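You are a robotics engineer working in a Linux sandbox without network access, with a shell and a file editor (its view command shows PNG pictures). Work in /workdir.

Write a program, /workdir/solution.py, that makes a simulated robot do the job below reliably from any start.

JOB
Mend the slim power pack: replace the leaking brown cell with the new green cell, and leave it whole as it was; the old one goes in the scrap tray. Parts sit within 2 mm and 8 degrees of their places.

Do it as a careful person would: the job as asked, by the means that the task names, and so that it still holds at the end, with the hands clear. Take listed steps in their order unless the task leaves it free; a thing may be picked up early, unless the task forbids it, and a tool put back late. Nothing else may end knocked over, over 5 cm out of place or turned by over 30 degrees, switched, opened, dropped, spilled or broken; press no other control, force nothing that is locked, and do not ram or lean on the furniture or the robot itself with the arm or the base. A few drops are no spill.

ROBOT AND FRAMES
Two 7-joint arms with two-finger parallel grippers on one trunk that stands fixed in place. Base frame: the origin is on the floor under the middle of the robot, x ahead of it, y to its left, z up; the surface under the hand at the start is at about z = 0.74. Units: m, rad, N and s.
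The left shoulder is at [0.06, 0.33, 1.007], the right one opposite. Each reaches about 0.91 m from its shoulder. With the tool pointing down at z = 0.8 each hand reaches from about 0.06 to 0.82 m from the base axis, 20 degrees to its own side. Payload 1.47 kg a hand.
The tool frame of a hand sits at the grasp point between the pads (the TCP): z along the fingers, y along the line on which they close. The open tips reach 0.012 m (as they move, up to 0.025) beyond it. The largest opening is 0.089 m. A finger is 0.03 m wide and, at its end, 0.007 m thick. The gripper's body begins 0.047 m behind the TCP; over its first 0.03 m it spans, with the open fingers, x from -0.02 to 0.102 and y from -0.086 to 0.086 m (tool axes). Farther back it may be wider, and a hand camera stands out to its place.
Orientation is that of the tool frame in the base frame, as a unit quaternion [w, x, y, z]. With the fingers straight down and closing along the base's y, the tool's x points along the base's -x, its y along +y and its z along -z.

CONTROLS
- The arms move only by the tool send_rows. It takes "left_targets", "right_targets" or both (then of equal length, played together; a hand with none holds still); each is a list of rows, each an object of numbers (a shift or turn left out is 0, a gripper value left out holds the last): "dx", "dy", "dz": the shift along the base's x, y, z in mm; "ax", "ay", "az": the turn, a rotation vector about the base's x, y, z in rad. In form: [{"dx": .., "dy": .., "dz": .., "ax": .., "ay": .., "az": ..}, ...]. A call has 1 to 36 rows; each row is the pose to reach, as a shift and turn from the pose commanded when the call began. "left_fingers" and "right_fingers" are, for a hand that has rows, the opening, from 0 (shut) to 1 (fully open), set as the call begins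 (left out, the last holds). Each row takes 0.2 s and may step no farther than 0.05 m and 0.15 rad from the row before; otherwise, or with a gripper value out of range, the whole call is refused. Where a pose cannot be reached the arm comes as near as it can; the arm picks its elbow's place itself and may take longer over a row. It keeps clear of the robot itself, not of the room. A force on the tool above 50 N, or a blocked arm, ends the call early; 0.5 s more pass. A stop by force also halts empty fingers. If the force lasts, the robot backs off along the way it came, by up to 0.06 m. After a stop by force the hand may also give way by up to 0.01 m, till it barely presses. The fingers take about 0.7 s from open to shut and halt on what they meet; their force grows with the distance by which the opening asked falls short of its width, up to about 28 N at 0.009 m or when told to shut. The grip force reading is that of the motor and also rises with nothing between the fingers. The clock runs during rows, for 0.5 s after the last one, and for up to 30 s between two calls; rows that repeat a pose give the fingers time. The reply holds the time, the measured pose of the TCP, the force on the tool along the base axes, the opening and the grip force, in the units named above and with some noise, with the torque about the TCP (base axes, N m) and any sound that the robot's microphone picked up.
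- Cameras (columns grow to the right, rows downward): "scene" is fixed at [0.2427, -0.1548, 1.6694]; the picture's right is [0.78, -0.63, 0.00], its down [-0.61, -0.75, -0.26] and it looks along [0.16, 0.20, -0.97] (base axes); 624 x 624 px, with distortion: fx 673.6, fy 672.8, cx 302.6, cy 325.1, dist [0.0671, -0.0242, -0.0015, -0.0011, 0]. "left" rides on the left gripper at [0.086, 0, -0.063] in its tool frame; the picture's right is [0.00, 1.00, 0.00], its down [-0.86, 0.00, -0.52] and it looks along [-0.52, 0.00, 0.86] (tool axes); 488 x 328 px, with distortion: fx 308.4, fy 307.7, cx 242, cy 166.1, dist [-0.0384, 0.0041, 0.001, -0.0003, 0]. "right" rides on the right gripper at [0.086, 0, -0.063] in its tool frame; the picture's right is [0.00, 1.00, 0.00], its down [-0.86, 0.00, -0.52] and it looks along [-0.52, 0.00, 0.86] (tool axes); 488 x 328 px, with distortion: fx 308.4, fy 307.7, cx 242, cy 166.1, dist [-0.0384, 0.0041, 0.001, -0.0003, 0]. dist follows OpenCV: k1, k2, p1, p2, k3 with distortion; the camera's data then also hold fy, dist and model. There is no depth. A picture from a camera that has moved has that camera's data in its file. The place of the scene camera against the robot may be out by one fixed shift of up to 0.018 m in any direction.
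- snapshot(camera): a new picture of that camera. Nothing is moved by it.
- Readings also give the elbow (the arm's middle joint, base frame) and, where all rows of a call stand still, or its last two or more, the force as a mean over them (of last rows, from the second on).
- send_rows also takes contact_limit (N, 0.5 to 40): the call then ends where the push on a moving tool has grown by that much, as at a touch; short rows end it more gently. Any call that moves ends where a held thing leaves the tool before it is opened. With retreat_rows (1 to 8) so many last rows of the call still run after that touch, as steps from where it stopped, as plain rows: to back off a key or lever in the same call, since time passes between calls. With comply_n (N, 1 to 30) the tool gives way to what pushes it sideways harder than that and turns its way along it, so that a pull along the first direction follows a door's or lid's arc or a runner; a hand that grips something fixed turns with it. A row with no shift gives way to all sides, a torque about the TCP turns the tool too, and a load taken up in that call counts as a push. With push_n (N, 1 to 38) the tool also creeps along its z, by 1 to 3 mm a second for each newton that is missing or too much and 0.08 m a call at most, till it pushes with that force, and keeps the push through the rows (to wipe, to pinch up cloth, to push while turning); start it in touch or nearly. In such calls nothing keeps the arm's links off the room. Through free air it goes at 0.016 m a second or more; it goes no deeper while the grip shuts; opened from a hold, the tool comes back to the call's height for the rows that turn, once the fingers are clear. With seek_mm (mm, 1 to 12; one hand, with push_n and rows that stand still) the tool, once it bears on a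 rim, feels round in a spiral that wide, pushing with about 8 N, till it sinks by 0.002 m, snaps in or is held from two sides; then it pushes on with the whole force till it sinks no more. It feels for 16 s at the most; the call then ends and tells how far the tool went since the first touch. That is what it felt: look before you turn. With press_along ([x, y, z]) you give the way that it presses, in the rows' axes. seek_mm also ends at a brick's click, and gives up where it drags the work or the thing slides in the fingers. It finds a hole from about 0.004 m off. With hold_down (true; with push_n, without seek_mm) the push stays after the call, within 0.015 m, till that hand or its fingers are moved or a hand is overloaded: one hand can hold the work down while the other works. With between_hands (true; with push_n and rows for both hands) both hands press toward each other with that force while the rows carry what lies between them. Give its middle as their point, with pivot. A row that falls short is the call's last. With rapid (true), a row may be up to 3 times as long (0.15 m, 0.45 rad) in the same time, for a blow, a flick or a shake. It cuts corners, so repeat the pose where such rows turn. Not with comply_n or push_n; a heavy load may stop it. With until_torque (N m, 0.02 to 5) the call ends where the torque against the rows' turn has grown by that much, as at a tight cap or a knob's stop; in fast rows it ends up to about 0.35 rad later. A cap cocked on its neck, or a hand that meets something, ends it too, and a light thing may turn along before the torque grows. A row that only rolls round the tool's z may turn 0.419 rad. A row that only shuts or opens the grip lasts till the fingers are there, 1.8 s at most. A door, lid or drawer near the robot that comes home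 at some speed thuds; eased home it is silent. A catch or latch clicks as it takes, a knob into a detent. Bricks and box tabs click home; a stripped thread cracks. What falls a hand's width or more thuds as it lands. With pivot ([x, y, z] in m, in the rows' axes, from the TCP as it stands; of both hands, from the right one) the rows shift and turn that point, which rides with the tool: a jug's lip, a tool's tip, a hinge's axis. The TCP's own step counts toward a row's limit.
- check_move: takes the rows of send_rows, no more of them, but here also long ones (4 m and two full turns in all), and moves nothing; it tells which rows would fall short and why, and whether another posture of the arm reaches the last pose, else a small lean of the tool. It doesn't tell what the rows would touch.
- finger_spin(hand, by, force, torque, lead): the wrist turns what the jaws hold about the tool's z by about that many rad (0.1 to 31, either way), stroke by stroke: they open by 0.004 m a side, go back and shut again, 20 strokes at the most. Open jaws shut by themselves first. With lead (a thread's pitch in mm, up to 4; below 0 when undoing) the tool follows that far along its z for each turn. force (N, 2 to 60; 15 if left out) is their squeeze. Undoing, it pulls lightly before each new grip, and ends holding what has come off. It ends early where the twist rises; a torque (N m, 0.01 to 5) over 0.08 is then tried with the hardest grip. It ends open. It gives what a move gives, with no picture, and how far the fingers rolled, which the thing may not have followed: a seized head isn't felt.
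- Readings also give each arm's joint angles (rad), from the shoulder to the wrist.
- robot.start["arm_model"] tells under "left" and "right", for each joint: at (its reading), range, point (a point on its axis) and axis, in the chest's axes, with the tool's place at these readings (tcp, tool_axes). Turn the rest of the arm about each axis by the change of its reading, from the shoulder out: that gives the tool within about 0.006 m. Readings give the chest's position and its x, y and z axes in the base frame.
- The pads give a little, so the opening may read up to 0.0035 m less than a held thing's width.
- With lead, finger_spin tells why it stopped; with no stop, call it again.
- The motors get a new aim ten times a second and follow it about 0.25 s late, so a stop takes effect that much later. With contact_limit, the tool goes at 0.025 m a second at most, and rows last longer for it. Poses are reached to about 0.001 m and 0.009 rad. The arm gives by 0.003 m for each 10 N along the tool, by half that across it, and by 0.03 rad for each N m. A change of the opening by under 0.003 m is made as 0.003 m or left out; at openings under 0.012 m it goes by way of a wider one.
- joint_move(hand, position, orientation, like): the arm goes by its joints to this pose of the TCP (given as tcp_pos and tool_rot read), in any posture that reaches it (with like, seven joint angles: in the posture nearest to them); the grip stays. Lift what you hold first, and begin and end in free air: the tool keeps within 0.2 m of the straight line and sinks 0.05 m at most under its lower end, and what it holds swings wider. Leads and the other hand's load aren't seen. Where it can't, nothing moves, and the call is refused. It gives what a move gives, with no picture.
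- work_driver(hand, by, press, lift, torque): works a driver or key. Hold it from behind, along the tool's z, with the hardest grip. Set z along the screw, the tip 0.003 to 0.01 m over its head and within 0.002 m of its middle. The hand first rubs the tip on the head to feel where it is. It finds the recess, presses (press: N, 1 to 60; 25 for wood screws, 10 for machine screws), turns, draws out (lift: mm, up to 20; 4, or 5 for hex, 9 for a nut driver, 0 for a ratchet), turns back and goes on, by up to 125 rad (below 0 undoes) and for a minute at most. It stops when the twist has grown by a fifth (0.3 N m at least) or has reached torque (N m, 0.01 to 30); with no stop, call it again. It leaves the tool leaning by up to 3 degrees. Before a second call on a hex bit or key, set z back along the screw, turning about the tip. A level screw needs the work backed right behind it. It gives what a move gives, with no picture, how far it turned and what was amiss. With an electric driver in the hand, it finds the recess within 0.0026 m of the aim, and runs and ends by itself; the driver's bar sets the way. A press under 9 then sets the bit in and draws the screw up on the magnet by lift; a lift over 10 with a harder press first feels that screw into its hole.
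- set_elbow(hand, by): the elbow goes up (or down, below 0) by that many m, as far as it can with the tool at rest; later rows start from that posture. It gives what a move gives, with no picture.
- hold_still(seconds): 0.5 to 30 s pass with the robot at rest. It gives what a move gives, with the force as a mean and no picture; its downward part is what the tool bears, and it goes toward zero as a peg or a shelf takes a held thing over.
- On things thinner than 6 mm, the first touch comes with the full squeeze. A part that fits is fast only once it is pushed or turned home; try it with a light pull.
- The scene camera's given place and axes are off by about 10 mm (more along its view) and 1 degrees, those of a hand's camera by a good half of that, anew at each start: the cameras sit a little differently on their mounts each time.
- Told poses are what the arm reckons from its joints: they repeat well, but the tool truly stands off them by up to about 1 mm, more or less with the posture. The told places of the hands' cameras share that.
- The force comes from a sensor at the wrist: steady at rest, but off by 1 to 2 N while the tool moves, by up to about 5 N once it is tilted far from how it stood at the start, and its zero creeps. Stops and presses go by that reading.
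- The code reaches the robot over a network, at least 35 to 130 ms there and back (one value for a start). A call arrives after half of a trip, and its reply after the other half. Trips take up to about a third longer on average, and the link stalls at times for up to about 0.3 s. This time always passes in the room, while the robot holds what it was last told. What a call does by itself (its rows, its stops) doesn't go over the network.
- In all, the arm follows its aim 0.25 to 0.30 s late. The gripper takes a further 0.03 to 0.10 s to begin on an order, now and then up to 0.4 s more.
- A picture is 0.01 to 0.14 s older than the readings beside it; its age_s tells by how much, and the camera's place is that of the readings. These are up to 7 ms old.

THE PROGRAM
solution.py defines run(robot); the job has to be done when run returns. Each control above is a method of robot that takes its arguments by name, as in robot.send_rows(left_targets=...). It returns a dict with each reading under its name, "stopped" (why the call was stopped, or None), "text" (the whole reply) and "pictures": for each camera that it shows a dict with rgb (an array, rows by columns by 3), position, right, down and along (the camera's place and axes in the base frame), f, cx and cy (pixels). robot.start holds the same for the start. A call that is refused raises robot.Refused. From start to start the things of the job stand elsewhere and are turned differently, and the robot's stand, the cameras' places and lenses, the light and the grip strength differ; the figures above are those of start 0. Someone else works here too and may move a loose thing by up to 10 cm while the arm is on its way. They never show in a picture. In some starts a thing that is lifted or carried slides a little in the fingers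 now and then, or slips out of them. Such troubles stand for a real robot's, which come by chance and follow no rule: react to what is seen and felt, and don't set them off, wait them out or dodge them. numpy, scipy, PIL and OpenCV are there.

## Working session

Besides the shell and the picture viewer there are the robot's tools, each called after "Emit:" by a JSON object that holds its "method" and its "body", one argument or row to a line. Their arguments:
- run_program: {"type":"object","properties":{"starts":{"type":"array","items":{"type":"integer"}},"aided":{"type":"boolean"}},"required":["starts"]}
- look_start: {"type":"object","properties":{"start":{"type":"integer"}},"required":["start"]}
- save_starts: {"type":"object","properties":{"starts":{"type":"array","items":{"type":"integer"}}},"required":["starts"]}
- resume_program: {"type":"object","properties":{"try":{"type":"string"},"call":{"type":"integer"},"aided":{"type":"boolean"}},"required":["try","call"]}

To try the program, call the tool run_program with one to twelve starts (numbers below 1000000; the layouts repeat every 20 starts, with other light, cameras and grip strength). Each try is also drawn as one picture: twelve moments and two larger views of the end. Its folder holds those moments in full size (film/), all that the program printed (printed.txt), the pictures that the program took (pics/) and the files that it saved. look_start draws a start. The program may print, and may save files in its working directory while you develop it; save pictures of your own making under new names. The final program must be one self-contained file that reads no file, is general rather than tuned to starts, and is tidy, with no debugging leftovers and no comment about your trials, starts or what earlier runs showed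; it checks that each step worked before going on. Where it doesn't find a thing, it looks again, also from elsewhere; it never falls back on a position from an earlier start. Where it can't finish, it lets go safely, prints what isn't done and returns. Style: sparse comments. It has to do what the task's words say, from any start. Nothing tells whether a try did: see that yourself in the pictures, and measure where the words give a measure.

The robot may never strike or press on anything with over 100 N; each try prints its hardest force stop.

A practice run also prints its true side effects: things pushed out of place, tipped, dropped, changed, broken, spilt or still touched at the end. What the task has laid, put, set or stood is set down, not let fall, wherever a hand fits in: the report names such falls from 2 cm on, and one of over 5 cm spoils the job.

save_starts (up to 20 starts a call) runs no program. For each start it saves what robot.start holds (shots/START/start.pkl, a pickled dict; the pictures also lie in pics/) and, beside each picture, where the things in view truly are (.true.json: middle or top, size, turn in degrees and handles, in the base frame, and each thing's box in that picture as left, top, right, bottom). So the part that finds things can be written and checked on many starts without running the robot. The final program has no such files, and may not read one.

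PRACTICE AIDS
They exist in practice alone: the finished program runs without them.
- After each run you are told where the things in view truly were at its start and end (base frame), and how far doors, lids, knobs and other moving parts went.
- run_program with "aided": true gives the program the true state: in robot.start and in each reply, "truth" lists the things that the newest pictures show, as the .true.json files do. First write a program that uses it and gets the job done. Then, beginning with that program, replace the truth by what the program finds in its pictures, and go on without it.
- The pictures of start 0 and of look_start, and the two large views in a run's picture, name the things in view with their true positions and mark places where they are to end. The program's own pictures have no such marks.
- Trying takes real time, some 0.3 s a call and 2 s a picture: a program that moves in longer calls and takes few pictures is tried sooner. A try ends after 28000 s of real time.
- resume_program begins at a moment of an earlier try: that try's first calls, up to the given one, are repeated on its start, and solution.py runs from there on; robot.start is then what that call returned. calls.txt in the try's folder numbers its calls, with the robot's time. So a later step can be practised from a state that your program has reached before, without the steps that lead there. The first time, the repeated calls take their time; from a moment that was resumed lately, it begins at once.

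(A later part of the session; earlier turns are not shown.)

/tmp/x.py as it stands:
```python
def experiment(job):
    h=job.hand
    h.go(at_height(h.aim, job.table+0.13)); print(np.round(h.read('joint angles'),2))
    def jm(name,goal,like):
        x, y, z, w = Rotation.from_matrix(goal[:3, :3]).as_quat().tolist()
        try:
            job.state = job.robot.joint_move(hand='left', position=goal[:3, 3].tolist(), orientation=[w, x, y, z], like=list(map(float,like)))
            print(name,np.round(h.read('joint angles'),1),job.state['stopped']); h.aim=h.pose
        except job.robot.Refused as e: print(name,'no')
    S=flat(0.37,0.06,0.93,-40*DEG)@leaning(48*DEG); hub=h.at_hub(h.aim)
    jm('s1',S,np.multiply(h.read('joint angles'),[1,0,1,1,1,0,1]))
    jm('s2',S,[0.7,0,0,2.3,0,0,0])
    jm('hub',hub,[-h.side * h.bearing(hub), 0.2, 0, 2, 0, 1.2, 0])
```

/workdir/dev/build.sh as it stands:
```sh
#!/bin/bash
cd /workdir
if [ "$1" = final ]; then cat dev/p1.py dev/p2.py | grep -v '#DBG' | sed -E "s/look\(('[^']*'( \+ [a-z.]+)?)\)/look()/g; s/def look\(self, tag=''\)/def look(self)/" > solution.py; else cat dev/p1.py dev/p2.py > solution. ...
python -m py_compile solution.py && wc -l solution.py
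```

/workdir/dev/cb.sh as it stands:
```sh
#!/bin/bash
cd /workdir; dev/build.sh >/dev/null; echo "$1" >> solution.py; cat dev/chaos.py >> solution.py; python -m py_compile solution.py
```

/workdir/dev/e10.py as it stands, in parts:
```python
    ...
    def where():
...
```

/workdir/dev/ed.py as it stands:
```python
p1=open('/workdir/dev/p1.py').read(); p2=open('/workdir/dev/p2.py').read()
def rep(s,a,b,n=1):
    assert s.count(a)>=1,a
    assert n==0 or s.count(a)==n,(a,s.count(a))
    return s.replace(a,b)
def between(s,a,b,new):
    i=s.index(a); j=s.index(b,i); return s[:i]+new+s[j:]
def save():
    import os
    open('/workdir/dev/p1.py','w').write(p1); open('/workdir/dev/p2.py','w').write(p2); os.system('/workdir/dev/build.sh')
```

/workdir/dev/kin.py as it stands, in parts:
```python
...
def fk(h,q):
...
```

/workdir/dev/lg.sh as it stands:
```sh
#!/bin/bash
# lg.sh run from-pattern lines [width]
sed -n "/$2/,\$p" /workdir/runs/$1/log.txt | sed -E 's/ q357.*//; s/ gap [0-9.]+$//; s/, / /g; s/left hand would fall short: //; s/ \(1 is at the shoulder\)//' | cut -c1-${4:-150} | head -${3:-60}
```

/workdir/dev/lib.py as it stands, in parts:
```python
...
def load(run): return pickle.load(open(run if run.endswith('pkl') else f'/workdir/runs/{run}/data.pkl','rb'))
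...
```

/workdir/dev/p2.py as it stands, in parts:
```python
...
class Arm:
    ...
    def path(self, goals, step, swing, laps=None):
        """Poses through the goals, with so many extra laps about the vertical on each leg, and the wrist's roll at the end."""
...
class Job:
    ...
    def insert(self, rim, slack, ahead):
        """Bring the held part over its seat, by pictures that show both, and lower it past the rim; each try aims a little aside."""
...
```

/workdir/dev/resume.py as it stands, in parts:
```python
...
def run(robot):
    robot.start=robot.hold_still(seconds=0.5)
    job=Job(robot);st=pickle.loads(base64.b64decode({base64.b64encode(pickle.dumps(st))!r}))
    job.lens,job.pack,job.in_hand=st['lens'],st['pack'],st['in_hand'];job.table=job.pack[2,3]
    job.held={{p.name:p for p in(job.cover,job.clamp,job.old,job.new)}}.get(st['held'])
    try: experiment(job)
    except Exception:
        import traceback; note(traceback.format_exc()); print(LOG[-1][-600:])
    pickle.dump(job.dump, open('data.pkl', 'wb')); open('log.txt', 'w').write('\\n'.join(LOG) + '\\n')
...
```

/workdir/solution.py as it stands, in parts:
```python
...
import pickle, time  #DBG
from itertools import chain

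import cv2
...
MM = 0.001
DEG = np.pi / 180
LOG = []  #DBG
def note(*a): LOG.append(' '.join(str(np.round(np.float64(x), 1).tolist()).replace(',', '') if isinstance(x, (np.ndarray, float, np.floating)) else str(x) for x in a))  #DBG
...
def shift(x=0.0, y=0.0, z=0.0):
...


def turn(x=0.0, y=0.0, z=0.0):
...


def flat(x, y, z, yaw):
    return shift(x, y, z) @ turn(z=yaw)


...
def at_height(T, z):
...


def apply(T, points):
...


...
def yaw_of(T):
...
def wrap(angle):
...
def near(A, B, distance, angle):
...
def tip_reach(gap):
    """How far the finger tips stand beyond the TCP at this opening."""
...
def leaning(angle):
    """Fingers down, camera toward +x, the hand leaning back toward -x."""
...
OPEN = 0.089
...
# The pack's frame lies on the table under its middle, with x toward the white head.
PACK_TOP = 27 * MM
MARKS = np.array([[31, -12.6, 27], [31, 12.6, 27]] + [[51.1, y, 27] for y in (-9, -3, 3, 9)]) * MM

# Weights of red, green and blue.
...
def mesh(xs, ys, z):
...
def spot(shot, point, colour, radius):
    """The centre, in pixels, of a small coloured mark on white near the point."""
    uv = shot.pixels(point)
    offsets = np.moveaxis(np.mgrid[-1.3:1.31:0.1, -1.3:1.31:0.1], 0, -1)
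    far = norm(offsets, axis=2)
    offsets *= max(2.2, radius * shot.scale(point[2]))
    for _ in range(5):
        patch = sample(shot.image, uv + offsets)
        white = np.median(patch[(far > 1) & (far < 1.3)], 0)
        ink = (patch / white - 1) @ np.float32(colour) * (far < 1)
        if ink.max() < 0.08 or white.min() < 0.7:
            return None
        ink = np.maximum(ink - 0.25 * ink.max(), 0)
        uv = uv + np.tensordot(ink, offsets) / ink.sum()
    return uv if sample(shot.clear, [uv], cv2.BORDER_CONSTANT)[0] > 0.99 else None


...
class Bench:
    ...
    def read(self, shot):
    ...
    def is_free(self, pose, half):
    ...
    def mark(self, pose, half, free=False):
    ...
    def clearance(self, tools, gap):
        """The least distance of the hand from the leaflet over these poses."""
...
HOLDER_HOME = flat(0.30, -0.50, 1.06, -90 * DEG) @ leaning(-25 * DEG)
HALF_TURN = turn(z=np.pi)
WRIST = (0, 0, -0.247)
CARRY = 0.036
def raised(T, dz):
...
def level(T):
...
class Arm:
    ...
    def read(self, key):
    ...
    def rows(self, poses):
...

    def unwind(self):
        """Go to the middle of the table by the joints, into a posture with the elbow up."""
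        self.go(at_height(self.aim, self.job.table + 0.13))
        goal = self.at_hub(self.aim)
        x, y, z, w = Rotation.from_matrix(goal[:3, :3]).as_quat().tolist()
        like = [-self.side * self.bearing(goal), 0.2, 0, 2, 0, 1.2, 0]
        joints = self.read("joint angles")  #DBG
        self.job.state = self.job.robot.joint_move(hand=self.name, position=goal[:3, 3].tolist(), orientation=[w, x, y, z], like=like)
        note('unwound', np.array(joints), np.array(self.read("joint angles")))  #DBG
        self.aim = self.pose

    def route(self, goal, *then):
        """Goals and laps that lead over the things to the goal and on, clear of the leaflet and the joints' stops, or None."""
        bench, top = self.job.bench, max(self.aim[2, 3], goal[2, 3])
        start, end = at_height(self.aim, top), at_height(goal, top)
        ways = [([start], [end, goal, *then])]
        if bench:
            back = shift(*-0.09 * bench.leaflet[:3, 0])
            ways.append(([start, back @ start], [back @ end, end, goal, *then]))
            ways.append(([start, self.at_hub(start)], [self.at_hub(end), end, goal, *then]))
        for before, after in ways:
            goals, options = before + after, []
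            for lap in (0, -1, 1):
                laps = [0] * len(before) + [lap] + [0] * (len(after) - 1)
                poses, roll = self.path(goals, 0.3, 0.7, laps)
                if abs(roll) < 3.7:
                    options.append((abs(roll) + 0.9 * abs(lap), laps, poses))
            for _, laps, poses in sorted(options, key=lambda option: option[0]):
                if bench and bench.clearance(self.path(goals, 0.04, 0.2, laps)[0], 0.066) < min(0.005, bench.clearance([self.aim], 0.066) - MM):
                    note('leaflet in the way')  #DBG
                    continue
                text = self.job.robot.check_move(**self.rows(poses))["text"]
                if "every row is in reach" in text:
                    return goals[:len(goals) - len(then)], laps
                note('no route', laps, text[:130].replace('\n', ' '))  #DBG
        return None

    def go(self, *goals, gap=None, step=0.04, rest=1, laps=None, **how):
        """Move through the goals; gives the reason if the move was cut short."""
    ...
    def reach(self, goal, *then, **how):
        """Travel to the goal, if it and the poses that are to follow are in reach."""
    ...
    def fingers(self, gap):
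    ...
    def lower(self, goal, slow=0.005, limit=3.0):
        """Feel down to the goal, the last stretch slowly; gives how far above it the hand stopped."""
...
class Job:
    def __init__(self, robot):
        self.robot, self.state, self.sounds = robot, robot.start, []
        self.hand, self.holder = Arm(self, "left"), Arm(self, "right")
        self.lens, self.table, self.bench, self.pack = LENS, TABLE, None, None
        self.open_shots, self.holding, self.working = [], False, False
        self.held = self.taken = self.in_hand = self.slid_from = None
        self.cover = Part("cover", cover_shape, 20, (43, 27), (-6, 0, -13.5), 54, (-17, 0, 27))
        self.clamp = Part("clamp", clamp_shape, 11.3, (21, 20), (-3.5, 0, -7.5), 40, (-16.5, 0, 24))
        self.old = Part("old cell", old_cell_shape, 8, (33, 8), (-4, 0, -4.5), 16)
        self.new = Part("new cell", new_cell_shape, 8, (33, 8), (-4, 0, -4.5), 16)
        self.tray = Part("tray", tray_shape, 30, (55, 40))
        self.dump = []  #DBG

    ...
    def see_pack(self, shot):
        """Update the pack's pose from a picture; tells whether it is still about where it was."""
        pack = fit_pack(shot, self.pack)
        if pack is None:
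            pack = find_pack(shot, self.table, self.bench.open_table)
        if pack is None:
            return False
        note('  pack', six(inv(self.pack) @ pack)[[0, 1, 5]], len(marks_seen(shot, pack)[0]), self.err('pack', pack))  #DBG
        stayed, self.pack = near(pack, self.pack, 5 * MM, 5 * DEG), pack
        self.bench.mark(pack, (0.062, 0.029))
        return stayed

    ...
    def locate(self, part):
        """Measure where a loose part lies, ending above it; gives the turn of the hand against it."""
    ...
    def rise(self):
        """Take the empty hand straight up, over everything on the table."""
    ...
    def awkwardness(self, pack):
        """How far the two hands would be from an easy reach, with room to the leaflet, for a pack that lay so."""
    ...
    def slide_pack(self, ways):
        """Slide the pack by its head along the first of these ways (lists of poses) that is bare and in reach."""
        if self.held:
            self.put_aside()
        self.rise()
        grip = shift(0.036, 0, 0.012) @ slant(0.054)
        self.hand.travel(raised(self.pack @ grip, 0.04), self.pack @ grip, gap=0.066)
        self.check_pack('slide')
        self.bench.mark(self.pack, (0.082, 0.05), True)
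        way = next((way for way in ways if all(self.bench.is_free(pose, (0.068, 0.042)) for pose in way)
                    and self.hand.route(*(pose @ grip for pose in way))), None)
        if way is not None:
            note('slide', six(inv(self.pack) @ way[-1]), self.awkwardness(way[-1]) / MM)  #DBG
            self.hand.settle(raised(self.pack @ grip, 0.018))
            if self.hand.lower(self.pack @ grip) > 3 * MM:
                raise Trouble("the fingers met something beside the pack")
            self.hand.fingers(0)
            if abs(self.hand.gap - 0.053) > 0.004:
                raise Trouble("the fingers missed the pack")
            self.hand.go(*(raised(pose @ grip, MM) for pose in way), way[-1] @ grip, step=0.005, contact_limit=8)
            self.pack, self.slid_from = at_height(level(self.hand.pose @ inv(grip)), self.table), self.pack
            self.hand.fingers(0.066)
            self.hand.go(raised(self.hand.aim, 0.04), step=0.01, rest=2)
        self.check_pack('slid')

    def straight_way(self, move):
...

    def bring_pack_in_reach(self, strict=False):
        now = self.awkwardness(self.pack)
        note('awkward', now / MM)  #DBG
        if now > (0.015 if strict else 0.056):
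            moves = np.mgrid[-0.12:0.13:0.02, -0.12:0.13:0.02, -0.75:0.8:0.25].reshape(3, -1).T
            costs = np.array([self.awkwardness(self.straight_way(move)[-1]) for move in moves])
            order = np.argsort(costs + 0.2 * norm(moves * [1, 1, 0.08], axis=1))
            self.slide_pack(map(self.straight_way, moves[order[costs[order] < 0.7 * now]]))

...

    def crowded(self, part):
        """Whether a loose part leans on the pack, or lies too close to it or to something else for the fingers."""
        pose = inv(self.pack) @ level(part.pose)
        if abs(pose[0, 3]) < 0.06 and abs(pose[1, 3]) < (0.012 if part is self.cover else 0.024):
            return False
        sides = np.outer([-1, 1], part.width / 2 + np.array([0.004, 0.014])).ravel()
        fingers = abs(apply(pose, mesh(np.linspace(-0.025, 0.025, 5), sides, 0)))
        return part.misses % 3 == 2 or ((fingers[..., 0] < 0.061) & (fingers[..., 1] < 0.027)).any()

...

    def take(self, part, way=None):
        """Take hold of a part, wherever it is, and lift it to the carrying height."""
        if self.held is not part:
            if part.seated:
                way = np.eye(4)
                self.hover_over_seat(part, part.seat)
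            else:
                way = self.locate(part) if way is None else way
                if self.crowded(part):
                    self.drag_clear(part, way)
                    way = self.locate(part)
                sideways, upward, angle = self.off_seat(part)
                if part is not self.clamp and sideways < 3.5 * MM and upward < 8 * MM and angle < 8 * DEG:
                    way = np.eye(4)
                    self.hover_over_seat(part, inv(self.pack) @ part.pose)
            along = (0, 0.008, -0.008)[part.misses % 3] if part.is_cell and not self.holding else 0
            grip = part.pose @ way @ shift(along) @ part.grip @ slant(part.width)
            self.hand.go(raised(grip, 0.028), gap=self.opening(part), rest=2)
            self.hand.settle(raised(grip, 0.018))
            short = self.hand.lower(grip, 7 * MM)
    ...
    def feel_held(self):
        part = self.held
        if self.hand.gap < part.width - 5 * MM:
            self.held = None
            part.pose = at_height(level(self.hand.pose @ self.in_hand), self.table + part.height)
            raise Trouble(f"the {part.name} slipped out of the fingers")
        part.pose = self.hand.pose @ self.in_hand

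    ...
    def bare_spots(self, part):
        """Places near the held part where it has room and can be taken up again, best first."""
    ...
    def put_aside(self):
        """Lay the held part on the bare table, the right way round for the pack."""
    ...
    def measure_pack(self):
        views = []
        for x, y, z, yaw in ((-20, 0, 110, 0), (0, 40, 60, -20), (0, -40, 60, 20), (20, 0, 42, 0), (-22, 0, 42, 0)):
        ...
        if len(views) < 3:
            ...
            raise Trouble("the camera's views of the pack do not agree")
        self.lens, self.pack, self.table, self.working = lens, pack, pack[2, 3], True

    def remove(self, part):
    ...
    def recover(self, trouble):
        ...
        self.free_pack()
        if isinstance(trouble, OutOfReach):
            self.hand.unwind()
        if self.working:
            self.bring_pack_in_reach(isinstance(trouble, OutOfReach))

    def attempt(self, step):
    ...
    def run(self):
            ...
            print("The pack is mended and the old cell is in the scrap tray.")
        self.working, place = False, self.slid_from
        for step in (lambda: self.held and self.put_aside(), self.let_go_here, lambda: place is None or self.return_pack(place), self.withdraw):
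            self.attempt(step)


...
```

```bash
cd /workdir; python - <<'E'
import sys; sys.path.insert(0,'dev')
from kin import *
for q in ([0.785,0,0,2.6,0,0,0],[2.82,0,-2.035,2.6,-3,0,3],[2.82,-0.66,-2.66,1.66,-3.01,-1.22,0.86]):
    p,R,P=fk('left',q); print(p.round(3),R.round(2).tolist(),P[[3,5]].round(3).tolist())
E
sed -i 's/S=flat(0.37,0.06,0.93,-40\*DEG)@leaning(48\*DEG)/S=flat(0.353,0.037,0.885,-45*DEG)@leaning(31*DEG)/; s/\[0.7,0,0,2.3,0,0,0\]/[0.8,0,0,2.6,0,0,0]/' /tmp/x.py
```

```text
[ 0.405 -0.015  0.874] [[0.61, -0.71, 0.36], [-0.61, -0.71, -0.36], [0.52, 0.0, -0.86]] [[0.097, 0.293, 1.3], [0.269, 0.121, 1.046]]
[0.306 0.069 0.796] [[0.61, -0.71, 0.36], [-0.61, -0.71, -0.36], [0.52, -0.0, -0.86]] [[0.097, 0.293, 1.3], [0.269, 0.121, 1.046]]
[0.424 0.229 0.87 ] [[-0.6, -0.72, -0.36], [-0.62, 0.69, -0.36], [0.51, 0.01, -0.86]] [[0.273, 0.375, 1.21], [0.582, 0.309, 1.058]]
```

```bash
cd /workdir; python - <<'E'
import pickle
s=pickle.load(open('/workdir/shots/0/start.pkl','rb')); print([k for k in s if 'chest' in k], s['chest position'], s['chest axes']); print({k:(v if k in('tcp','tool_axes','slides') else '') for k,v in s['arm_model']['left'].items()})
E
cat > /tmp/e.py <<'E'
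exec(open('/workdir/dev/ed.py').read())
p1=rep(p1,"from itertools import chain\n","from contextlib import suppress\nfrom itertools import chain\n")
p2=between(p2,"    def unwind(self):","    def route(self",'''    def pose_at(self, joints):
        model = self.job.robot.start["arm_model"][self.name]
        T = shift(*self.job.state["chest position"]) @ axes(self.job.state["chest axes"])
        for angle, at, point, axis in zip(joints, model["at"], model["point"], model["axis"]):
            T = T @ shift(*point) @ turn(*np.multiply(axis, angle - at)) @ shift(*np.negative(point))
        return T @ shift(*model["tcp"]) @ axes(model["tool_axes"])

    def unwind(self):
        """Go by the joints to an easy posture, turning them back while the upper arm and the wrist are straight."""
        self.go(at_height(self.aim, max(self.aim[2, 3], self.job.table + 0.16)))
        now = np.array(self.read("joint angles"))
        stages = [now, *(np.where([1, 0, 1, 0, 1, 0, 1], q, [0, 0, 0, 2.3, 0, 0, 0]) for q in (now, EASY_POSTURE)), EASY_POSTURE]
        for joints in np.concatenate([np.linspace(a, b, 4)[1:] for a, b in zip(stages, stages[1:])]):
            goal = self.pose_at(joints)
            if goal[2, 3] < self.job.table + 0.1 or self.job.bench and self.job.bench.clearance([goal], OPEN) < 0:
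                note('skip', joints)  #DBG
                continue
            x, y, z, w = Rotation.from_matrix(goal[:3, :3]).as_quat().tolist()
            with suppress(self.job.robot.Refused):
                self.job.state = self.job.robot.joint_move(hand=self.name, position=goal[:3, 3].tolist(),
                                                           orientation=[w, x, y, z], like=joints.tolist())
            note('  unwinding', joints, np.array(self.read("joint angles")), self.pose[:3, 3] / MM)  #DBG
        note('unwound', now, np.array(self.read("joint angles")))  #DBG
        self.aim = self.pose

''')
p1=rep(p1,"def flat(x, y, z, yaw):",'''def axes(xyz):
    T = np.eye(4)
    T[:3, :3] = np.transpose(xyz)
    return T


def flat(x, y, z, yaw):''')
p2=rep(p2,"HALF_TURN = turn(z=np.pi)\n","EASY_POSTURE = np.array([0.7, 0, 0, 2, 0, 1.1, 0])\nHALF_TURN = turn(z=np.pi)\n")
p2=between(p2,"        for before, after in ways:","        return None\n\n    def go(",'''        options, allowed = [], max(self.strain(start), self.strain(end)) + 0.02
        for rank, (before, after) in enumerate(ways):
            for lap in (0, -1, 1):
                laps = [0] * len(before) + [lap] + [0] * (len(after) - 1)
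                poses, roll = self.path(before + after, 0.04, 0.2, laps)
                if abs(roll) > 3.7 or bench and bench.clearance(poses, 0.066) < min(0.005, bench.clearance([self.aim], 0.066) - MM):
                    continue
                strain = max(allowed, *map(self.strain, poses)) - allowed
                options.append((abs(roll) + 0.9 * abs(lap) + 2 * rank + 150 * strain, before + after, laps))
        for _, goals, laps in sorted(options, key=lambda option: option[0]):
            text = self.job.robot.check_move(**self.rows(self.path(goals, 0.3, 0.7, laps)[0]))["text"]
            if "every row is in reach" in text:
                if len(goals) - len(then) > 3 or any(laps): note('detour', len(goals) - len(then), laps)  #DBG
                return goals[:len(goals) - len(then)], laps
            note('no route', laps, text[:130].replace('\\n', ' '))  #DBG
''')
p2=rep(p2,'''        if isinstance(trouble, OutOfReach):
            self.hand.unwind()
''','''        if isinstance(trouble, OutOfReach):
            with suppress(Trouble):
                self.put_aside()
            self.hand.unwind()
''')
p2=rep(p2,'''        part = self.held
        for pose in self.bare_spots(part):''','''        part = self.held
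        if part is None:
            return
        for pose in self.bare_spots(part):''')
p2=rep(p2,"        if self.held:\n            self.put_aside()\n        self.rise()\n        grip = shift(0.036, 0, 0.012)","        self.put_aside()\n        self.rise()\n        grip = shift(0.044, 0, 0.013)")
p2=rep(p2,"(lambda: self.held and self.put_aside(), self.let_go_here","(self.put_aside, self.let_go_here")
p2=rep(p2,"            self.pack, self.slid_from = at_height(level(self.hand.pose @ inv(grip)), self.table), self.pack\n","            self.pack = at_height(level(self.hand.pose @ inv(grip)), self.table)\n")
p2=rep(p2,"self.held = self.taken = self.in_hand = self.slid_from = None","self.held = self.taken = self.in_hand = self.place = None")
p2=rep(p2,"        self.lens, self.pack, self.table, self.working = lens, pack, pack[2, 3], True\n","        self.lens, self.table, self.working = lens, pack[2, 3], True\n        self.pack = self.place = pack\n")
p2=between(p2,"    def bring_pack_in_reach(self","    def crowded(self",'''    def slides(self):
        """Ways for the pack to go, short ones that end within easy reach first."""
        moves = np.mgrid[-0.12:0.13:0.02, -0.12:0.13:0.02, -0.75:0.8:0.25].reshape(3, -1).T
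        ways = [self.straight_way(move) for move in moves]
        costs = [self.awkwardness(way[-1]) for way in ways] + 0.2 * norm(moves * [1, 1, 0.08], axis=1)
        return [ways[i] for i in np.argsort(costs)]

    def bring_pack_in_reach(self, strict=False):
        now = self.awkwardness(self.pack)
        note('awkward', now / MM)  #DBG
        if now > (0.015 if strict else 0.056):
            self.slide_pack(way for way in self.slides() if self.awkwardness(way[-1]) < 0.7 * now)

    def slide_pack_from(self, part):
        """Slide the pack away from a part that lies against it; one that leans on it comes down flat."""
        footprint = apply(level(part.pose), mesh(*(np.linspace(-h, h, 7) for h in part.half), 0))

        def gaps(way):
            return np.array([(abs(apply(inv(pose), footprint)[..., :2]) - PACK_HALF).max(-1).min() for pose in way])

        ways = (way for way in self.slides() if abs(wrap(yaw_of(way[-1]) - yaw_of(way[0]))) < 0.3)
        self.slide_pack(way for way in ways if gaps(way)[-1] > 0.024 and np.diff(gaps(way)).min() > -0.3 * MM)
        part.pose = at_height(level(part.pose), self.table + part.height)

    def return_pack(self):
        if self.slid and not near(self.pack, self.place, 0.025, 15 * DEG):
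            move = np.r_[(self.place - self.pack)[:2, 3], wrap(yaw_of(self.place) - yaw_of(self.pack))]
            self.slide_pack(self.straight_way(move * share) for share in (1, 0.85, 0.7))

''')
p2=rep(p2,"self.open_shots, self.holding, self.working = [], False, False","self.open_shots = []\n        self.holding = self.working = self.slid = False")
p2=rep(p2,"            self.pack = at_height(level(self.hand.pose @ inv(grip)), self.table)\n","            self.pack, self.slid = at_height(level(self.hand.pose @ inv(grip)), self.table), True\n")
p2=rep(p2,"        self.working, place = False, self.slid_from\n","        self.working = False\n")
p2=rep(p2,"lambda: place is None or self.return_pack(place)","self.return_pack")
p1=rep(p1,"PACK_TOP = 27 * MM\n","PACK_TOP = 27 * MM\nPACK_HALF = np.array([60, 27]) * MM\n")
p2=rep(p2,"self.bench.mark(pack, (0.062, 0.029))","self.bench.mark(pack, PACK_HALF + 2 * MM)")
p2=between(p2,"    def crowded(self","    def take(self",'''    def against_pack(self, part):
        """Whether a loose part leans on the pack, or lies too close to it for the fingers."""
        pose = inv(self.pack) @ level(part.pose)
        if abs(pose[0, 3]) < PACK_HALF[0] and abs(pose[1, 3]) < (0.012 if part is self.cover else 0.024):
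            return False
        sides = np.outer([-1, 1], part.width / 2 + np.array([0.004, 0.014])).ravel()
        return (abs(apply(pose, mesh(np.linspace(-0.025, 0.025, 5), sides, 0))[..., :2]) < PACK_HALF + MM).all(-1).any()

    def drag_clear(self, part, way):
        """Draw a part out on to the bare table with the shut fingers on its top; a cell goes along its axis."""
        start, steps = level(part.pose) @ way, np.arange(-0.1, 0.101, 0.01)
        tip = shift(z=part.height if part.is_cell else 0) @ leaning(0) @ shift(z=-tip_reach(0))
        moves = mesh(steps, [0] if part.is_cell else steps, 0).reshape(-1, 3)
        for move in sorted(moves[norm(moves, axis=1) > 0.025], key=norm):
            goal = start @ shift(*move)
            if (self.bench.is_free(at_height(goal, self.table), part.half + [0.008, 0.022])
                    and self.hand.reach(raised(start @ tip, 0.025), start @ tip, goal @ tip, gap=0)):
                if self.hand.lower(raised(start @ tip, -0.006), 0.012, 2) > MM:
                    note('drag', part.name, move / MM, (self.hand.pose - start @ tip)[2, 3] / MM)  #DBG
                    self.hand.go(at_height(goal @ tip, self.hand.aim[2, 3]), step=4 * MM, push_n=3)
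                    self.hand.aim, part.pose = self.hand.pose, goal @ way
                self.hand.go(raised(self.hand.aim, 0.008), step=2 * MM, rest=0)
                return

    def make_room(self, part, way):
        """See that the fingers have room beside a loose part; gives the turn of the hand against it."""
        lies_flat = near(part.pose, at_height(level(part.pose), self.table + part.height), 2.5 * MM, 5 * DEG)
        if part.misses % 3 == 2 and lies_flat and part is not self.clamp:
            self.drag_clear(part, way)
        elif self.against_pack(part):
            self.slide_pack_from(part)
        else:
            return way
        return self.locate(part)

''')
p2=rep(p2,'''                way = self.locate(part) if way is None else way
                if self.crowded(part):
                    self.drag_clear(part, way)
                    way = self.locate(part)
''','''                way = self.make_room(part, self.locate(part) if way is None else way)
''')
save()
E
python /tmp/e.py
cat > /tmp/x.py <<'E'
def experiment(job):
    job.hand.unwind(); print('\n'.join(LOG))
E
python dev/resume.py 029_start33 68 /tmp/x.py; sed -i 's/^    robot.start=robot.hold_still(seconds=0.5)/    robot.start={**robot.start,**robot.hold_still(seconds=0.5)}/' solution.py dev/resume.py
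```

```text
['chest position', 'chest axes'] [0.0002, 0.0001, 1.007] [[1.0, 0.0004, 0.0], [-0.0004, 1.0, 0.0], [0.0, 0.0, 1.0]]
{'at': '', 'range': '', 'point': '', 'axis': '', 'slides': [False, False, False, False, False, False, False], 'tcp': [0.3896, 0.0389, 0.0397], 'tool_axes': [[-1.0, 0.0018, -0.0015], [0.0018, 1.0, 0.0001], [0.0015, 0.0001, -1.0]]}
1378 solution.py
resume at call 362 or 363
```

Emit:
{"method": "resume_program", "body": {
  "try": "029_start33",
  "call": 363,
  "aided": true
}}

```text
start 33: the program ran to its end; ended at 582 s after 11 calls; force stops 0; side effects: w bank cell b is still touched; picture: runs/034_start33/film.png
truly, at the start (base frame, m): slim power pack middle [0.467, -0.014, 0.753], turned -134.0 degrees; green cell middle [0.523, 0.261, 0.748], turned 150.0 degrees; cell cover middle [0.48, -0.001, 0.757], turned -134.0 degrees; w scrap top [0.439, -0.157, 0.744], turned -168.0 degrees; scrap tray middle [0.439, -0.157, 0.755], turned -168.0 degrees; cell rest middle [0.464, 0.118, 0.75], turned -78.0 degrees; leaflet middle [0.7, -0.062, 0.873], turned -93.0 degrees; black charging insert middle [0.375, 0.405, 0.756], turned -107.0 degrees
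truly, at the end (base frame, m): slim power pack middle [0.469, -0.016, 0.753], turned -134.0 degrees; cell clamp middle [0.345, 0.131, 0.746], turned -134.0 degrees; green cell middle [0.489, -0.013, 0.752], turned -134.0 degrees; green cell middle [0.423, 0.025, 0.96], turned -40.0 degrees; cell cover middle [0.351, 0.036, 0.75], turned -75.0 degrees; leaking brown cell middle [0.439, -0.154, 0.752], turned -168.0 degrees; w scrap top [0.439, -0.157, 0.744], turned -168.0 degrees; cell rest middle [0.464, 0.12, 0.75], turned -77.0 degrees; scrap tray middle [0.439, -0.157, 0.755], turned -168.0 degrees; leaflet middle [0.7, -0.062, 0.873], turned -93.0 degrees
  unwinding [2.8 -0.4 -2.6 1.9 -3.0 -0.9 0.9] [2.8 -0.4 -2.6 1.9 -3.0 -0.9 0.9] [463.1 215.0 876.4]
  unwinding [2.8 -0.2 -2.6 2.1 -3.0 -0.4 0.9] [2.8 -0.2 -2.6 2.1 -3.0 -0.4 0.9] [507.7 218.5 877.7]
  unwinding [2.8 0.0 -2.6 2.3 -3.0 0.0 0.9] [2.7 -0.0 -2.6 2.3 -3.0 0.0 0.9] [544.4 233.1 908.2]
  unwinding [2.1 0.0 -1.8 2.3 -2.0 0.0 0.6] [2.7 -0.0 -2.4 2.3 -2.0 -0.0 0.6] [527.8 86.5 941.8]
  unwinding [1.4 0.0 -0.9 2.3 -1.0 0.0 0.3] [2.7 0.0 -2.2 2.3 -1.0 -0.0 0.3] [522.6 -11.2 996.5]
  unwinding [0.7 0.0 0.0 2.3 0.0 0.0 0.0] [2.8 0.0 -2.0 2.3 0.0 -0.0 -0.0] [514.3 -52.7 1022.7]
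  unwinding [0.7 0.0 0.0 2.2 0.0 0.4 0.0] [2.7 0.0 -2.0 2.2 0.0 0.4 -0.0] [498.6 -39.2 996.4]
  unwinding [0.7 0.0 0.0 2.1 0.0 0.7 0.0] [2.7 0.0 -2.0 2.1 -0.0 0.7 0.0] [469.0 -14.4 982.3]
  unwinding [0.7 0.0 0.0 2.0 0.0 1.1 0.0] [2.6 -0.0 -1.9 2.0 -0.0 1.1 0.0] [429.1 19.3 984.9]
unwound [2.8 -0.6 -2.6 1.6 -3.0 -1.3 0.9] [2.6 -0.0 -1.9 2.0 -0.0 1.1 0.0]
```

```bash
cd /workdir; sed -i 's/EASY_POSTURE = np.array(\[0.7, 0, 0, 2, 0, 1.1, 0\])/EASY_POSTURE = np.array([0.8, 0.4, 0, 1.6, 0, 1.2, 0])/' dev/p2.py; python dev/resume.py 029_start33 68 /tmp/x.py
```

```text
  File "/workdir/dev/resume.py", line 12
    robot.start={**robot.start,**robot.hold_still(seconds=0.5)}
                 ^^
SyntaxError: f-string: expecting a valid expression after '{'
```

Emit:
{"method": "resume_program", "body": {
  "try": "029_start33",
  "call": 363,
  "aided": true
}}

```text
start 33: the program ran to its end; ended at 582 s after 11 calls; force stops 0; side effects: w bank cell b is still touched; picture: runs/035_start33/film.png
truly, at the start (base frame, m): slim power pack middle [0.467, -0.014, 0.753], turned -134.0 degrees; green cell middle [0.523, 0.261, 0.748], turned 150.0 degrees; cell cover middle [0.48, -0.001, 0.757], turned -134.0 degrees; w scrap top [0.439, -0.157, 0.744], turned -168.0 degrees; scrap tray middle [0.439, -0.157, 0.755], turned -168.0 degrees; cell rest middle [0.464, 0.118, 0.75], turned -78.0 degrees; leaflet middle [0.7, -0.062, 0.873], turned -93.0 degrees; black charging insert middle [0.375, 0.405, 0.756], turned -107.0 degrees
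truly, at the end (base frame, m): slim power pack middle [0.469, -0.016, 0.753], turned -134.0 degrees; cell clamp middle [0.345, 0.131, 0.746], turned -134.0 degrees; green cell middle [0.489, -0.013, 0.752], turned -134.0 degrees; green cell middle [0.424, 0.025, 0.96], turned -40.0 degrees; cell cover middle [0.351, 0.036, 0.75], turned -75.0 degrees; leaking brown cell middle [0.439, -0.154, 0.752], turned -168.0 degrees; w scrap top [0.439, -0.157, 0.744], turned -168.0 degrees; cell rest middle [0.464, 0.12, 0.75], turned -77.0 degrees; scrap tray middle [0.439, -0.157, 0.755], turned -168.0 degrees; leaflet middle [0.7, -0.062, 0.873], turned -93.0 degrees
  unwinding [2.8 -0.4 -2.6 1.9 -3.0 -0.9 0.9] [2.8 -0.4 -2.6 1.9 -3.0 -0.9 0.9] [463.0 214.7 876.7]
  unwinding [2.8 -0.2 -2.6 2.1 -3.0 -0.4 0.9] [2.8 -0.2 -2.6 2.1 -3.0 -0.4 0.9] [507.5 218.4 877.9]
  unwinding [2.8 0.0 -2.6 2.3 -3.0 0.0 0.9] [2.7 -0.0 -2.5 2.3 -3.0 -0.0 0.9] [544.1 234.7 909.5]
  unwinding [2.1 0.0 -1.8 2.3 -2.0 0.0 0.6] [2.7 0.0 -2.3 2.3 -2.0 -0.0 0.6] [527.0 86.9 941.7]
  unwinding [1.4 0.0 -0.9 2.3 -1.0 0.0 0.3] [2.7 -0.0 -2.2 2.3 -1.1 0.0 0.3] [522.1 -11.1 996.0]
  unwinding [0.7 0.0 0.0 2.3 0.0 0.0 0.0] [2.7 0.0 -2.0 2.3 -0.0 -0.0 0.0] [514.7 -53.0 1022.8]
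  unwinding [0.7 0.0 0.0 2.2 0.0 0.4 0.0] [2.7 0.0 -2.0 2.2 0.0 0.4 -0.0] [498.5 -39.1 995.5]
  unwinding [0.7 0.0 0.0 2.1 0.0 0.7 0.0] [2.7 0.0 -2.0 2.1 -0.0 0.7 0.0] [468.6 -14.2 982.1]
  unwinding [0.7 0.0 0.0 2.0 0.0 1.1 0.0] [2.6 0.0 -1.9 2.0 0.0 1.1 -0.0] [429.4 19.3 985.0]
unwound [2.8 -0.6 -2.6 1.6 -3.0 -1.3 0.9] [2.6 0.0 -1.9 2.0 0.0 1.1 -0.0]
```

```bash
cd /workdir; sed -i 's/robot.start={\*\*robot.start,\*\*robot.hold_still(seconds=0.5)}/robot.start=dict(robot.start,**robot.hold_still(seconds=0.5))/' dev/resume.py; python dev/resume.py 029_start33 68 /tmp/x.py && grep -n "^EASY" solution.py
```

```text
resume at call 362 or 363
529:EASY_POSTURE = np.array([0.8, 0.4, 0, 1.6, 0, 1.2, 0])
```

Emit:
{"method": "resume_program", "body": {
  "try": "029_start33",
  "call": 363,
  "aided": true
}}

```text
start 33: the program ran to its end; ended at 577 s after 11 calls; force stops 0; side effects: w bank cell b is still touched; picture: runs/036_start33/film.png
truly, at the start (base frame, m): slim power pack middle [0.467, -0.014, 0.753], turned -134.0 degrees; green cell middle [0.523, 0.261, 0.748], turned 150.0 degrees; cell cover middle [0.48, -0.001, 0.757], turned -134.0 degrees; w scrap top [0.439, -0.157, 0.744], turned -168.0 degrees; scrap tray middle [0.439, -0.157, 0.755], turned -168.0 degrees; cell rest middle [0.464, 0.118, 0.75], turned -78.0 degrees; leaflet middle [0.7, -0.062, 0.873], turned -93.0 degrees; black charging insert middle [0.375, 0.405, 0.756], turned -107.0 degrees
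truly, at the end (base frame, m): slim power pack middle [0.469, -0.016, 0.753], turned -134.0 degrees; cell clamp middle [0.345, 0.131, 0.746], turned -134.0 degrees; green cell middle [0.489, -0.013, 0.752], turned -134.0 degrees; green cell middle [0.449, -0.07, 0.91], turned -46.0 degrees; cell cover middle [0.351, 0.036, 0.75], turned -75.0 degrees; leaking brown cell middle [0.439, -0.154, 0.752], turned -168.0 degrees; w scrap top [0.439, -0.157, 0.744], turned -168.0 degrees; scrap tray middle [0.439, -0.157, 0.755], turned -168.0 degrees; leaflet middle [0.7, -0.062, 0.873], turned -93.0 degrees; cell rest middle [0.464, 0.12, 0.75], turned -77.0 degrees
  unwinding [2.8 -0.4 -2.6 1.9 -3.0 -0.9 0.9] [2.8 -0.4 -2.6 1.9 -3.0 -0.9 0.9] [463.0 214.7 876.7]
  unwinding [2.8 -0.2 -2.6 2.1 -3.0 -0.4 0.9] [2.8 -0.2 -2.6 2.1 -3.0 -0.4 0.9] [506.8 218.8 877.5]
  unwinding [2.8 0.0 -2.6 2.3 -3.0 0.0 0.9] [2.6 -0.0 -2.4 2.3 -3.0 -0.0 0.9] [543.7 234.7 908.9]
  unwinding [2.1 0.0 -1.8 2.3 -2.0 0.0 0.6] [2.6 -0.0 -2.2 2.3 -2.0 -0.0 0.6] [519.0 70.7 941.5]
  unwinding [1.5 0.0 -0.9 2.3 -1.0 0.0 0.3] [2.6 -0.0 -2.0 2.3 -1.0 0.0 0.3] [499.1 -41.1 996.3]
  unwinding [0.8 0.0 0.0 2.3 0.0 0.0 0.0] [2.5 0.0 -1.7 2.3 -0.0 -0.0 0.0] [473.4 -96.4 1022.0]
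  unwinding [0.8 0.1 0.0 2.1 0.0 0.4 0.0] [0.8 0.1 -0.0 2.1 0.0 0.4 -0.0] [482.4 -104.3 979.3]
  unwinding [0.8 0.3 0.0 1.8 0.0 0.8 0.0] [0.8 0.3 -0.0 1.8 0.0 0.8 -0.0] [475.2 -97.4 949.2]
  unwinding [0.8 0.4 0.0 1.6 0.0 1.2 0.0] [0.8 0.4 -0.0 1.6 0.0 1.2 -0.0] [455.8 -77.2 933.5]
unwound [2.8 -0.6 -2.6 1.6 -3.0 -1.3 0.9] [0.8 0.4 -0.0 1.6 0.0 1.2 -0.0]
```

```bash
cd /workdir; dev/cb.sh "SEED=0;PROB=0.8;DIST=[0,8,15,22,30,40];WHO=['cover','clamp','old cell','new cell']"
```

```text
(no output)
```

Emit:
{"method": "run_program", "body": {
  "starts": [29,31,33,34],
  "aided": true
}}

```text
start 29: the program ran to its end; ended at 1029 s after 752 calls; force stops 0; side effects: none; picture: runs/037_start29/film.png
truly, at the start (base frame, m): slim power pack middle [0.443, -0.051, 0.753], turned -65.0 degrees; green cell middle [0.621, 0.073, 0.748], turned -53.0 degrees; cell cover middle [0.435, -0.036, 0.757], turned -65.0 degrees; w scrap top [0.525, -0.19, 0.744], turned -90.0 degrees; cell rest middle [0.525, 0.25, 0.75], turned -90.0 degrees; scrap tray middle [0.525, -0.19, 0.755], turned -90.0 degrees; ink refill middle [0.505, -0.5, 0.797], turned -90.0 degrees; refill board middle [0.505, -0.53, 0.757], turned -90.0 degrees; refill spring middle [0.505, -0.56, 0.754], turned -90.0 degrees
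truly, at the end (base frame, m): slim power pack middle [0.367, -0.233, 0.753], turned -77.0 degrees; cell clamp middle [0.363, -0.218, 0.758], turned -78.0 degrees; green cell middle [0.376, -0.215, 0.752], turned -77.0 degrees; green cell middle [0.351, -0.22, 0.752], turned -77.0 degrees; cell cover middle [0.409, -0.202, 0.754], turned -77.0 degrees; leaking brown cell middle [0.526, -0.189, 0.752], turned -90.0 degrees; w scrap top [0.525, -0.19, 0.744], turned -90.0 degrees; scrap tray middle [0.525, -0.19, 0.755], turned -90.0 degrees; ink refill middle [0.505, -0.5, 0.797], turned -90.0 degrees; refill board middle [0.505, -0.53, 0.757], turned -90.0 degrees
CHAOS drop cover [-1.0 37.5 29.0]
the left hand was stopped on its way  83.2
CHAOS drop clamp [-11.1 1.5 23.2]
the left hand was stopped on its way  191.3
CHAOS drop old cell [34.9 9.7 32.0]
the left hand was stopped on its way  280.9
CHAOS drop new cell [0.4 3.7 32.2]
the left hand was stopped on its way  358.4
CHAOS drop clamp [-33.7 2.4 23.2]
the left hand was stopped on its way  496.7
CHAOS drop cover [-13.0 22.4 29.0]
the left hand was stopped on its way  593.3
the fingers met something beside the cover 657.9
the fingers met something beside the cover 760.8
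the fingers met something beside the cover 790.8
Stopped because the fingers met something beside the cover. Not done: put the cover back.

start 31: the program ran to its end; ended at 633 s after 467 calls; force stops 0; side effects: none; picture: runs/037_start31/film.png
truly, at the start (base frame, m): slim power pack middle [0.393, -0.096, 0.753], turned -82.0 degrees; green cell middle [0.332, 0.031, 0.748], turned -84.0 degrees; cell cover middle [0.391, -0.079, 0.757], turned -82.0 degrees; w scrap top [0.529, 0.182, 0.744], turned -74.0 degrees; scrap tray middle [0.529, 0.182, 0.755], turned -74.0 degrees; leaflet middle [0.703, 0.145, 0.873], turned -91.0 degrees; cell rest middle [0.425, 0.3, 0.75], turned -90.0 degrees; ink refill middle [0.405, -0.45, 0.797], turned -90.0 degrees; refill board middle [0.405, -0.48, 0.757], turned -90.0 degrees
truly, at the end (base frame, m): slim power pack middle [0.352, -0.12, 0.753], turned -67.0 degrees; cell cover middle [0.345, -0.105, 0.757], turned -67.0 degrees; leaking brown cell middle [0.529, 0.182, 0.752], turned -75.0 degrees; w scrap top [0.529, 0.182, 0.744], turned -74.0 degrees; ink refill middle [0.405, -0.45, 0.797], turned -90.0 degrees; refill board middle [0.405, -0.48, 0.757], turned -90.0 degrees; scrap tray middle [0.529, 0.182, 0.755], turned -74.0 degrees
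CHAOS drop cover [-0.3 19.8 29.0]
the left hand was stopped on its way  82.9
CHAOS drop clamp [-4.2 3.9 23.2]
the left hand was stopped on its way  189.3
the fingers met something beside the clamp 237.7
the fingers met something beside the clamp 255.0
the fingers met something beside the clamp 270.5
CHAOS drop old cell [0.1 0.2 20.6]
the old cell slipped out of the fingers  356.2
CHAOS drop clamp [9.0 7.5 23.3]
the left hand was stopped on its way  510.4
CHAOS drop cover [-0.8 2.1 29.0]
the left hand was stopped on its way  606.6
The pack is mended and the old cell is in the scrap tray.

start 33: the program ran to its end; ended at 1030 s after 699 calls; force stops 0; side effects: none; picture: runs/037_start33/film.png
truly, at the start (base frame, m): slim power pack middle [0.467, -0.014, 0.753], turned -134.0 degrees; green cell middle [0.523, 0.261, 0.748], turned 150.0 degrees; cell cover middle [0.48, -0.001, 0.757], turned -134.0 degrees; w scrap top [0.439, -0.157, 0.744], turned -168.0 degrees; scrap tray middle [0.439, -0.157, 0.755], turned -168.0 degrees; cell rest middle [0.464, 0.118, 0.75], turned -78.0 degrees; leaflet middle [0.7, -0.062, 0.873], turned -93.0 degrees; black charging insert middle [0.375, 0.405, 0.756], turned -107.0 degrees
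truly, at the end (base frame, m): slim power pack middle [0.521, -0.019, 0.753], turned -111.0 degrees; cell clamp middle [0.527, -0.004, 0.758], turned -110.0 degrees; green cell middle [0.538, -0.008, 0.752], turned -111.0 degrees; green cell middle [0.515, 0.001, 0.752], turned -110.0 degrees; cell cover middle [0.634, 0.261, 0.75], turned -111.0 degrees; leaking brown cell middle [0.44, -0.159, 0.752], turned -168.0 degrees; w scrap top [0.439, -0.157, 0.744], turned -168.0 degrees; scrap tray middle [0.439, -0.157, 0.755], turned -168.0 degrees; leaflet middle [0.7, -0.062, 0.873], turned -93.0 degrees; cell rest middle [0.464, 0.118, 0.75], turned -78.0 degrees
the holding hand met something  69.4
the holding hand met something  103.5
the holding hand met something  138.1
the holding hand met something  171.2
CHAOS drop cover [4.7 -26.5 29.0]
CHAOS drop clamp [-0.0 -18.7 23.2]
the left hand was stopped on its way  395.4
CHAOS drop new cell [-27.2 -18.1 32.3]
the left hand was stopped on its way  559.5
CHAOS drop clamp [7.8 -7.5 23.2]
the left hand was stopped on its way  644.1
the pack has moved  700.1
the fingers met something beside the cover 733.8
the fingers met something beside the cover 747.3
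CHAOS drop cover [1.6 -18.0 29.3]
the left hand was stopped on its way  770.2
the fingers met something beside the cover 851.1
Stopped because the cover came down on something. Not done: put the cover back.

start 34: the program ran to its end; ended at 956 s after 704 calls; force stops 0; side effects: none; picture: runs/037_start34/film.png
truly, at the start (base frame, m): slim power pack middle [0.427, -0.109, 0.753], turned -100.0 degrees; green cell middle [0.359, 0.095, 0.748], turned 123.0 degrees; cell cover middle [0.43, -0.092, 0.757], turned -100.0 degrees; w scrap top [0.425, -0.29, 0.744], turned -90.0 degrees; leaflet middle [0.627, -0.012, 0.873], turned -89.0 degrees; scrap tray middle [0.425, -0.29, 0.755], turned -90.0 degrees; cell rest middle [0.425, 0.15, 0.75], turned -90.0 degrees; ink refill middle [0.405, -0.6, 0.797], turned -90.0 degrees
truly, at the end (base frame, m): slim power pack middle [0.436, -0.114, 0.753], turned -103.0 degrees; cell clamp middle [0.44, -0.098, 0.758], turned -103.0 degrees; green cell middle [0.452, -0.101, 0.752], turned -103.0 degrees; green cell middle [0.427, -0.096, 0.752], turned -103.0 degrees; cell cover middle [0.4, -0.083, 0.767], turned -101.0 degrees; leaking brown cell middle [0.424, -0.29, 0.752], turned -90.0 degrees; w scrap top [0.425, -0.29, 0.744], turned -90.0 degrees; scrap tray middle [0.425, -0.29, 0.755], turned -90.0 degrees; leaflet middle [0.627, -0.012, 0.873], turned -89.0 degrees; cell rest middle [0.425, 0.15, 0.75], turned -90.0 degrees
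CHAOS drop cover [-0.1 -5.0 29.0]
the left hand was stopped on its way  80.7
CHAOS drop clamp [-25.7 -4.9 23.2]
the left hand was stopped on its way  154.9
CHAOS drop old cell [36.5 6.6 32.4]
the left hand was stopped on its way  251.9
CHAOS drop new cell [-23.0 -10.7 32.0]
the left hand was stopped on its way  338.5
CHAOS drop clamp [-32.2 -8.3 23.2]
the left hand was stopped on its way  448.7
CHAOS drop cover [-1.4 -10.3 29.0]
the left hand was stopped on its way  515.7
the fingers met something beside the cover 552.3
the fingers met something beside the cover 579.1
the fingers met something beside the cover 609.2
Stopped because the cover was not found. Not done: put the cover back.
```

```bash
cd /workdir; f(){ sed -n "$2" runs/$1/log.txt | grep -vE "^  pack|^awk|^detour|^ miss|^ stop|unwinding" | sed -E 's/ t [0-9.]+ gap.*//; s/\[\(.*//; s/, / /g' | cut -c1-110 | head -$3; }; f 037_start29 '/CHAOS drop cover \[-13/,$p' 36; echo ======; f 037_start34 '/CHAOS drop cover \[-1.4/,$p' 42; echo =====;  dev/lg.sh 037_start33 'take the cover off' 22
```

```text
CHAOS drop cover [-13.0 22.4 29.0]
TROUBLE the left hand was stopped on its way 
#85 aside cover
#86 above cover
search cover 73.6 err [0.1 0.6 -14.6 0.2] tilt 31
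#87 aside cover
#88 above cover
  pinpoint cover share 95.7 z 7.2 tilt [-34.3 0.2] err [-0.8 6.6 -4.1 0.4] tilt 31
  off seat 45.9 0.2 34.3
#89 slide
slide [-8.5 -38.9 0.0 0.0 0.0 0.2] 0.0
#90 slid
#91 aside cover
#92 above cover
search cover 62.0 
search cover 62.0 
#93 round
search cover 62.0 
#94 round
search cover 62.9 err [-0.6 1.7 0.9 0.3] tilt 11
#95 aside cover
#96 above cover
  pinpoint cover share 82.3 z 3.4 tilt [-9.5 -0.8] err [-0.2 2.2 -0.9 0.1] tilt 11
short 5.0
TROUBLE the fingers met something beside the cover 
#97 aside cover
#98 above cover
  pinpoint cover share 79.5 z 2.8 tilt [-11.1 -0.3] err [0.0 2.4 -1.5 0.5] tilt 11
  off seat 50.3 -4.2 11.1
#99 slide
slide [117.4 -25.9 0.0 0.0 0.0 0.1] 0.0
#100 slid
#101 aside cover
#102 above cover
search cover 62.0 
search cover 67.6 err [-158.9 -111.5 -1.3 74.8] tilt 11
======
CHAOS drop cover [-1.4 -10.3 29.0]
TROUBLE the left hand was stopped on its way 
#75 aside cover
#76 above cover
search cover 77.2 err [-1.1 0.4 -11.8 0.2] tilt 31
#77 aside cover
#78 above cover
  pinpoint cover share 76.7 z 5.9 tilt [30.7 0.4] err [-0.5 -4.4 -4.0 0.1] tilt 31
  off seat 38.9 -1.1 32.9
#79 slide
#80 slid
#81 aside cover
#82 above cover
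  pinpoint cover share 86.0 z 5.5 tilt [32.0 0.5] err [-0.5 -4.8 -4.3 0.1] tilt 31
short 4.7
TROUBLE the fingers met something beside the cover 
#83 aside cover
#84 above cover
  pinpoint cover share 79.6 z 5.9 tilt [30.9 0.3] err [-0.9 -5.0 -4.0 -0.2] tilt 31
#85 slide
#86 slid
#87 aside cover
#88 above cover
  pinpoint cover share 87.0 z 5.6 tilt [32.1 0.2] err [-0.5 -5.1 -4.3 -0.1] tilt 31
short 15.4
TROUBLE the fingers met something beside the cover 
#89 aside cover
#90 above cover
  pinpoint cover share 82.2 z 5.7 tilt [31.7 -2.1] err [-1.4 -5.3 -4.2 0.5] tilt 30
#91 slide
#92 slid
#93 aside cover
#94 above cover
  pinpoint cover share 86.5 z 5.7 tilt [32.8 -2.1] err [-1.2 -5.6 -4.2 0.5] tilt 30
short 5.1
TROUBLE the fingers met something beside the cover 
#95 aside cover
#96 above cover
  pinpoint cover share 82.2 z 5.2 tilt [33.4 0.4] err [-1.4 -5.5 -4.7 0.0] tilt 31
#97 slide
#98 slid
#99 aside cover
=====
== take the cover off
#9 before holder t 49.7
  pack [0.1 -0.0 -0.0] 6 err [-0.1 1.1 1.2 -0.6] tilt 0
detour 3 [0 1 0 0 0]
 miss right [-0.5 -0.8 -2.1 -0.7 0.2 0.3]
#10 holder above t 63.6
  pack [-0.1 -0.1 0.0] 6 err [-0.2 1.1 1.2 -0.6] tilt 0
 miss right [-0.8 -1.2 -2.6 -1.2 0.5 0.5]
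 miss right [-1.0 -1.2 -2.6 -1.1 0.4 0.4]
 stop right out of reach [0.3 -0.7 0.2]
 stop right out of reach [-0.1 -0.6 0.4]
TROUBLE the holding hand met something [(' pack' [0.467 -0.014 0.753] -134.0 0) (' cell' [0.523 0.261 0.748] 150.0 96) ('cover' [0.48 -0.001 0.757] -1
detour 3 [0 -1 0]
awkward 0.0
#11 before holder t 86.8
  pack [-0.3 0.4 0.0] 6 err [-0.5 1.4 1.2 -0.5] tilt 0
detour 3 [0 1 0 0 0]
 miss right [-0.5 -1.2 -2.4 -0.6 0.3 -0.1]
#12 holder above t 101.3
  pack [0.1 -0.1 0.0] 6 err [-0.4 1.4 1.2 -0.5] tilt 0
 stop right out of reach [-0.2 -0.5 0.5]
 stop right out of reach [0.1 -0.7 0.5]
```

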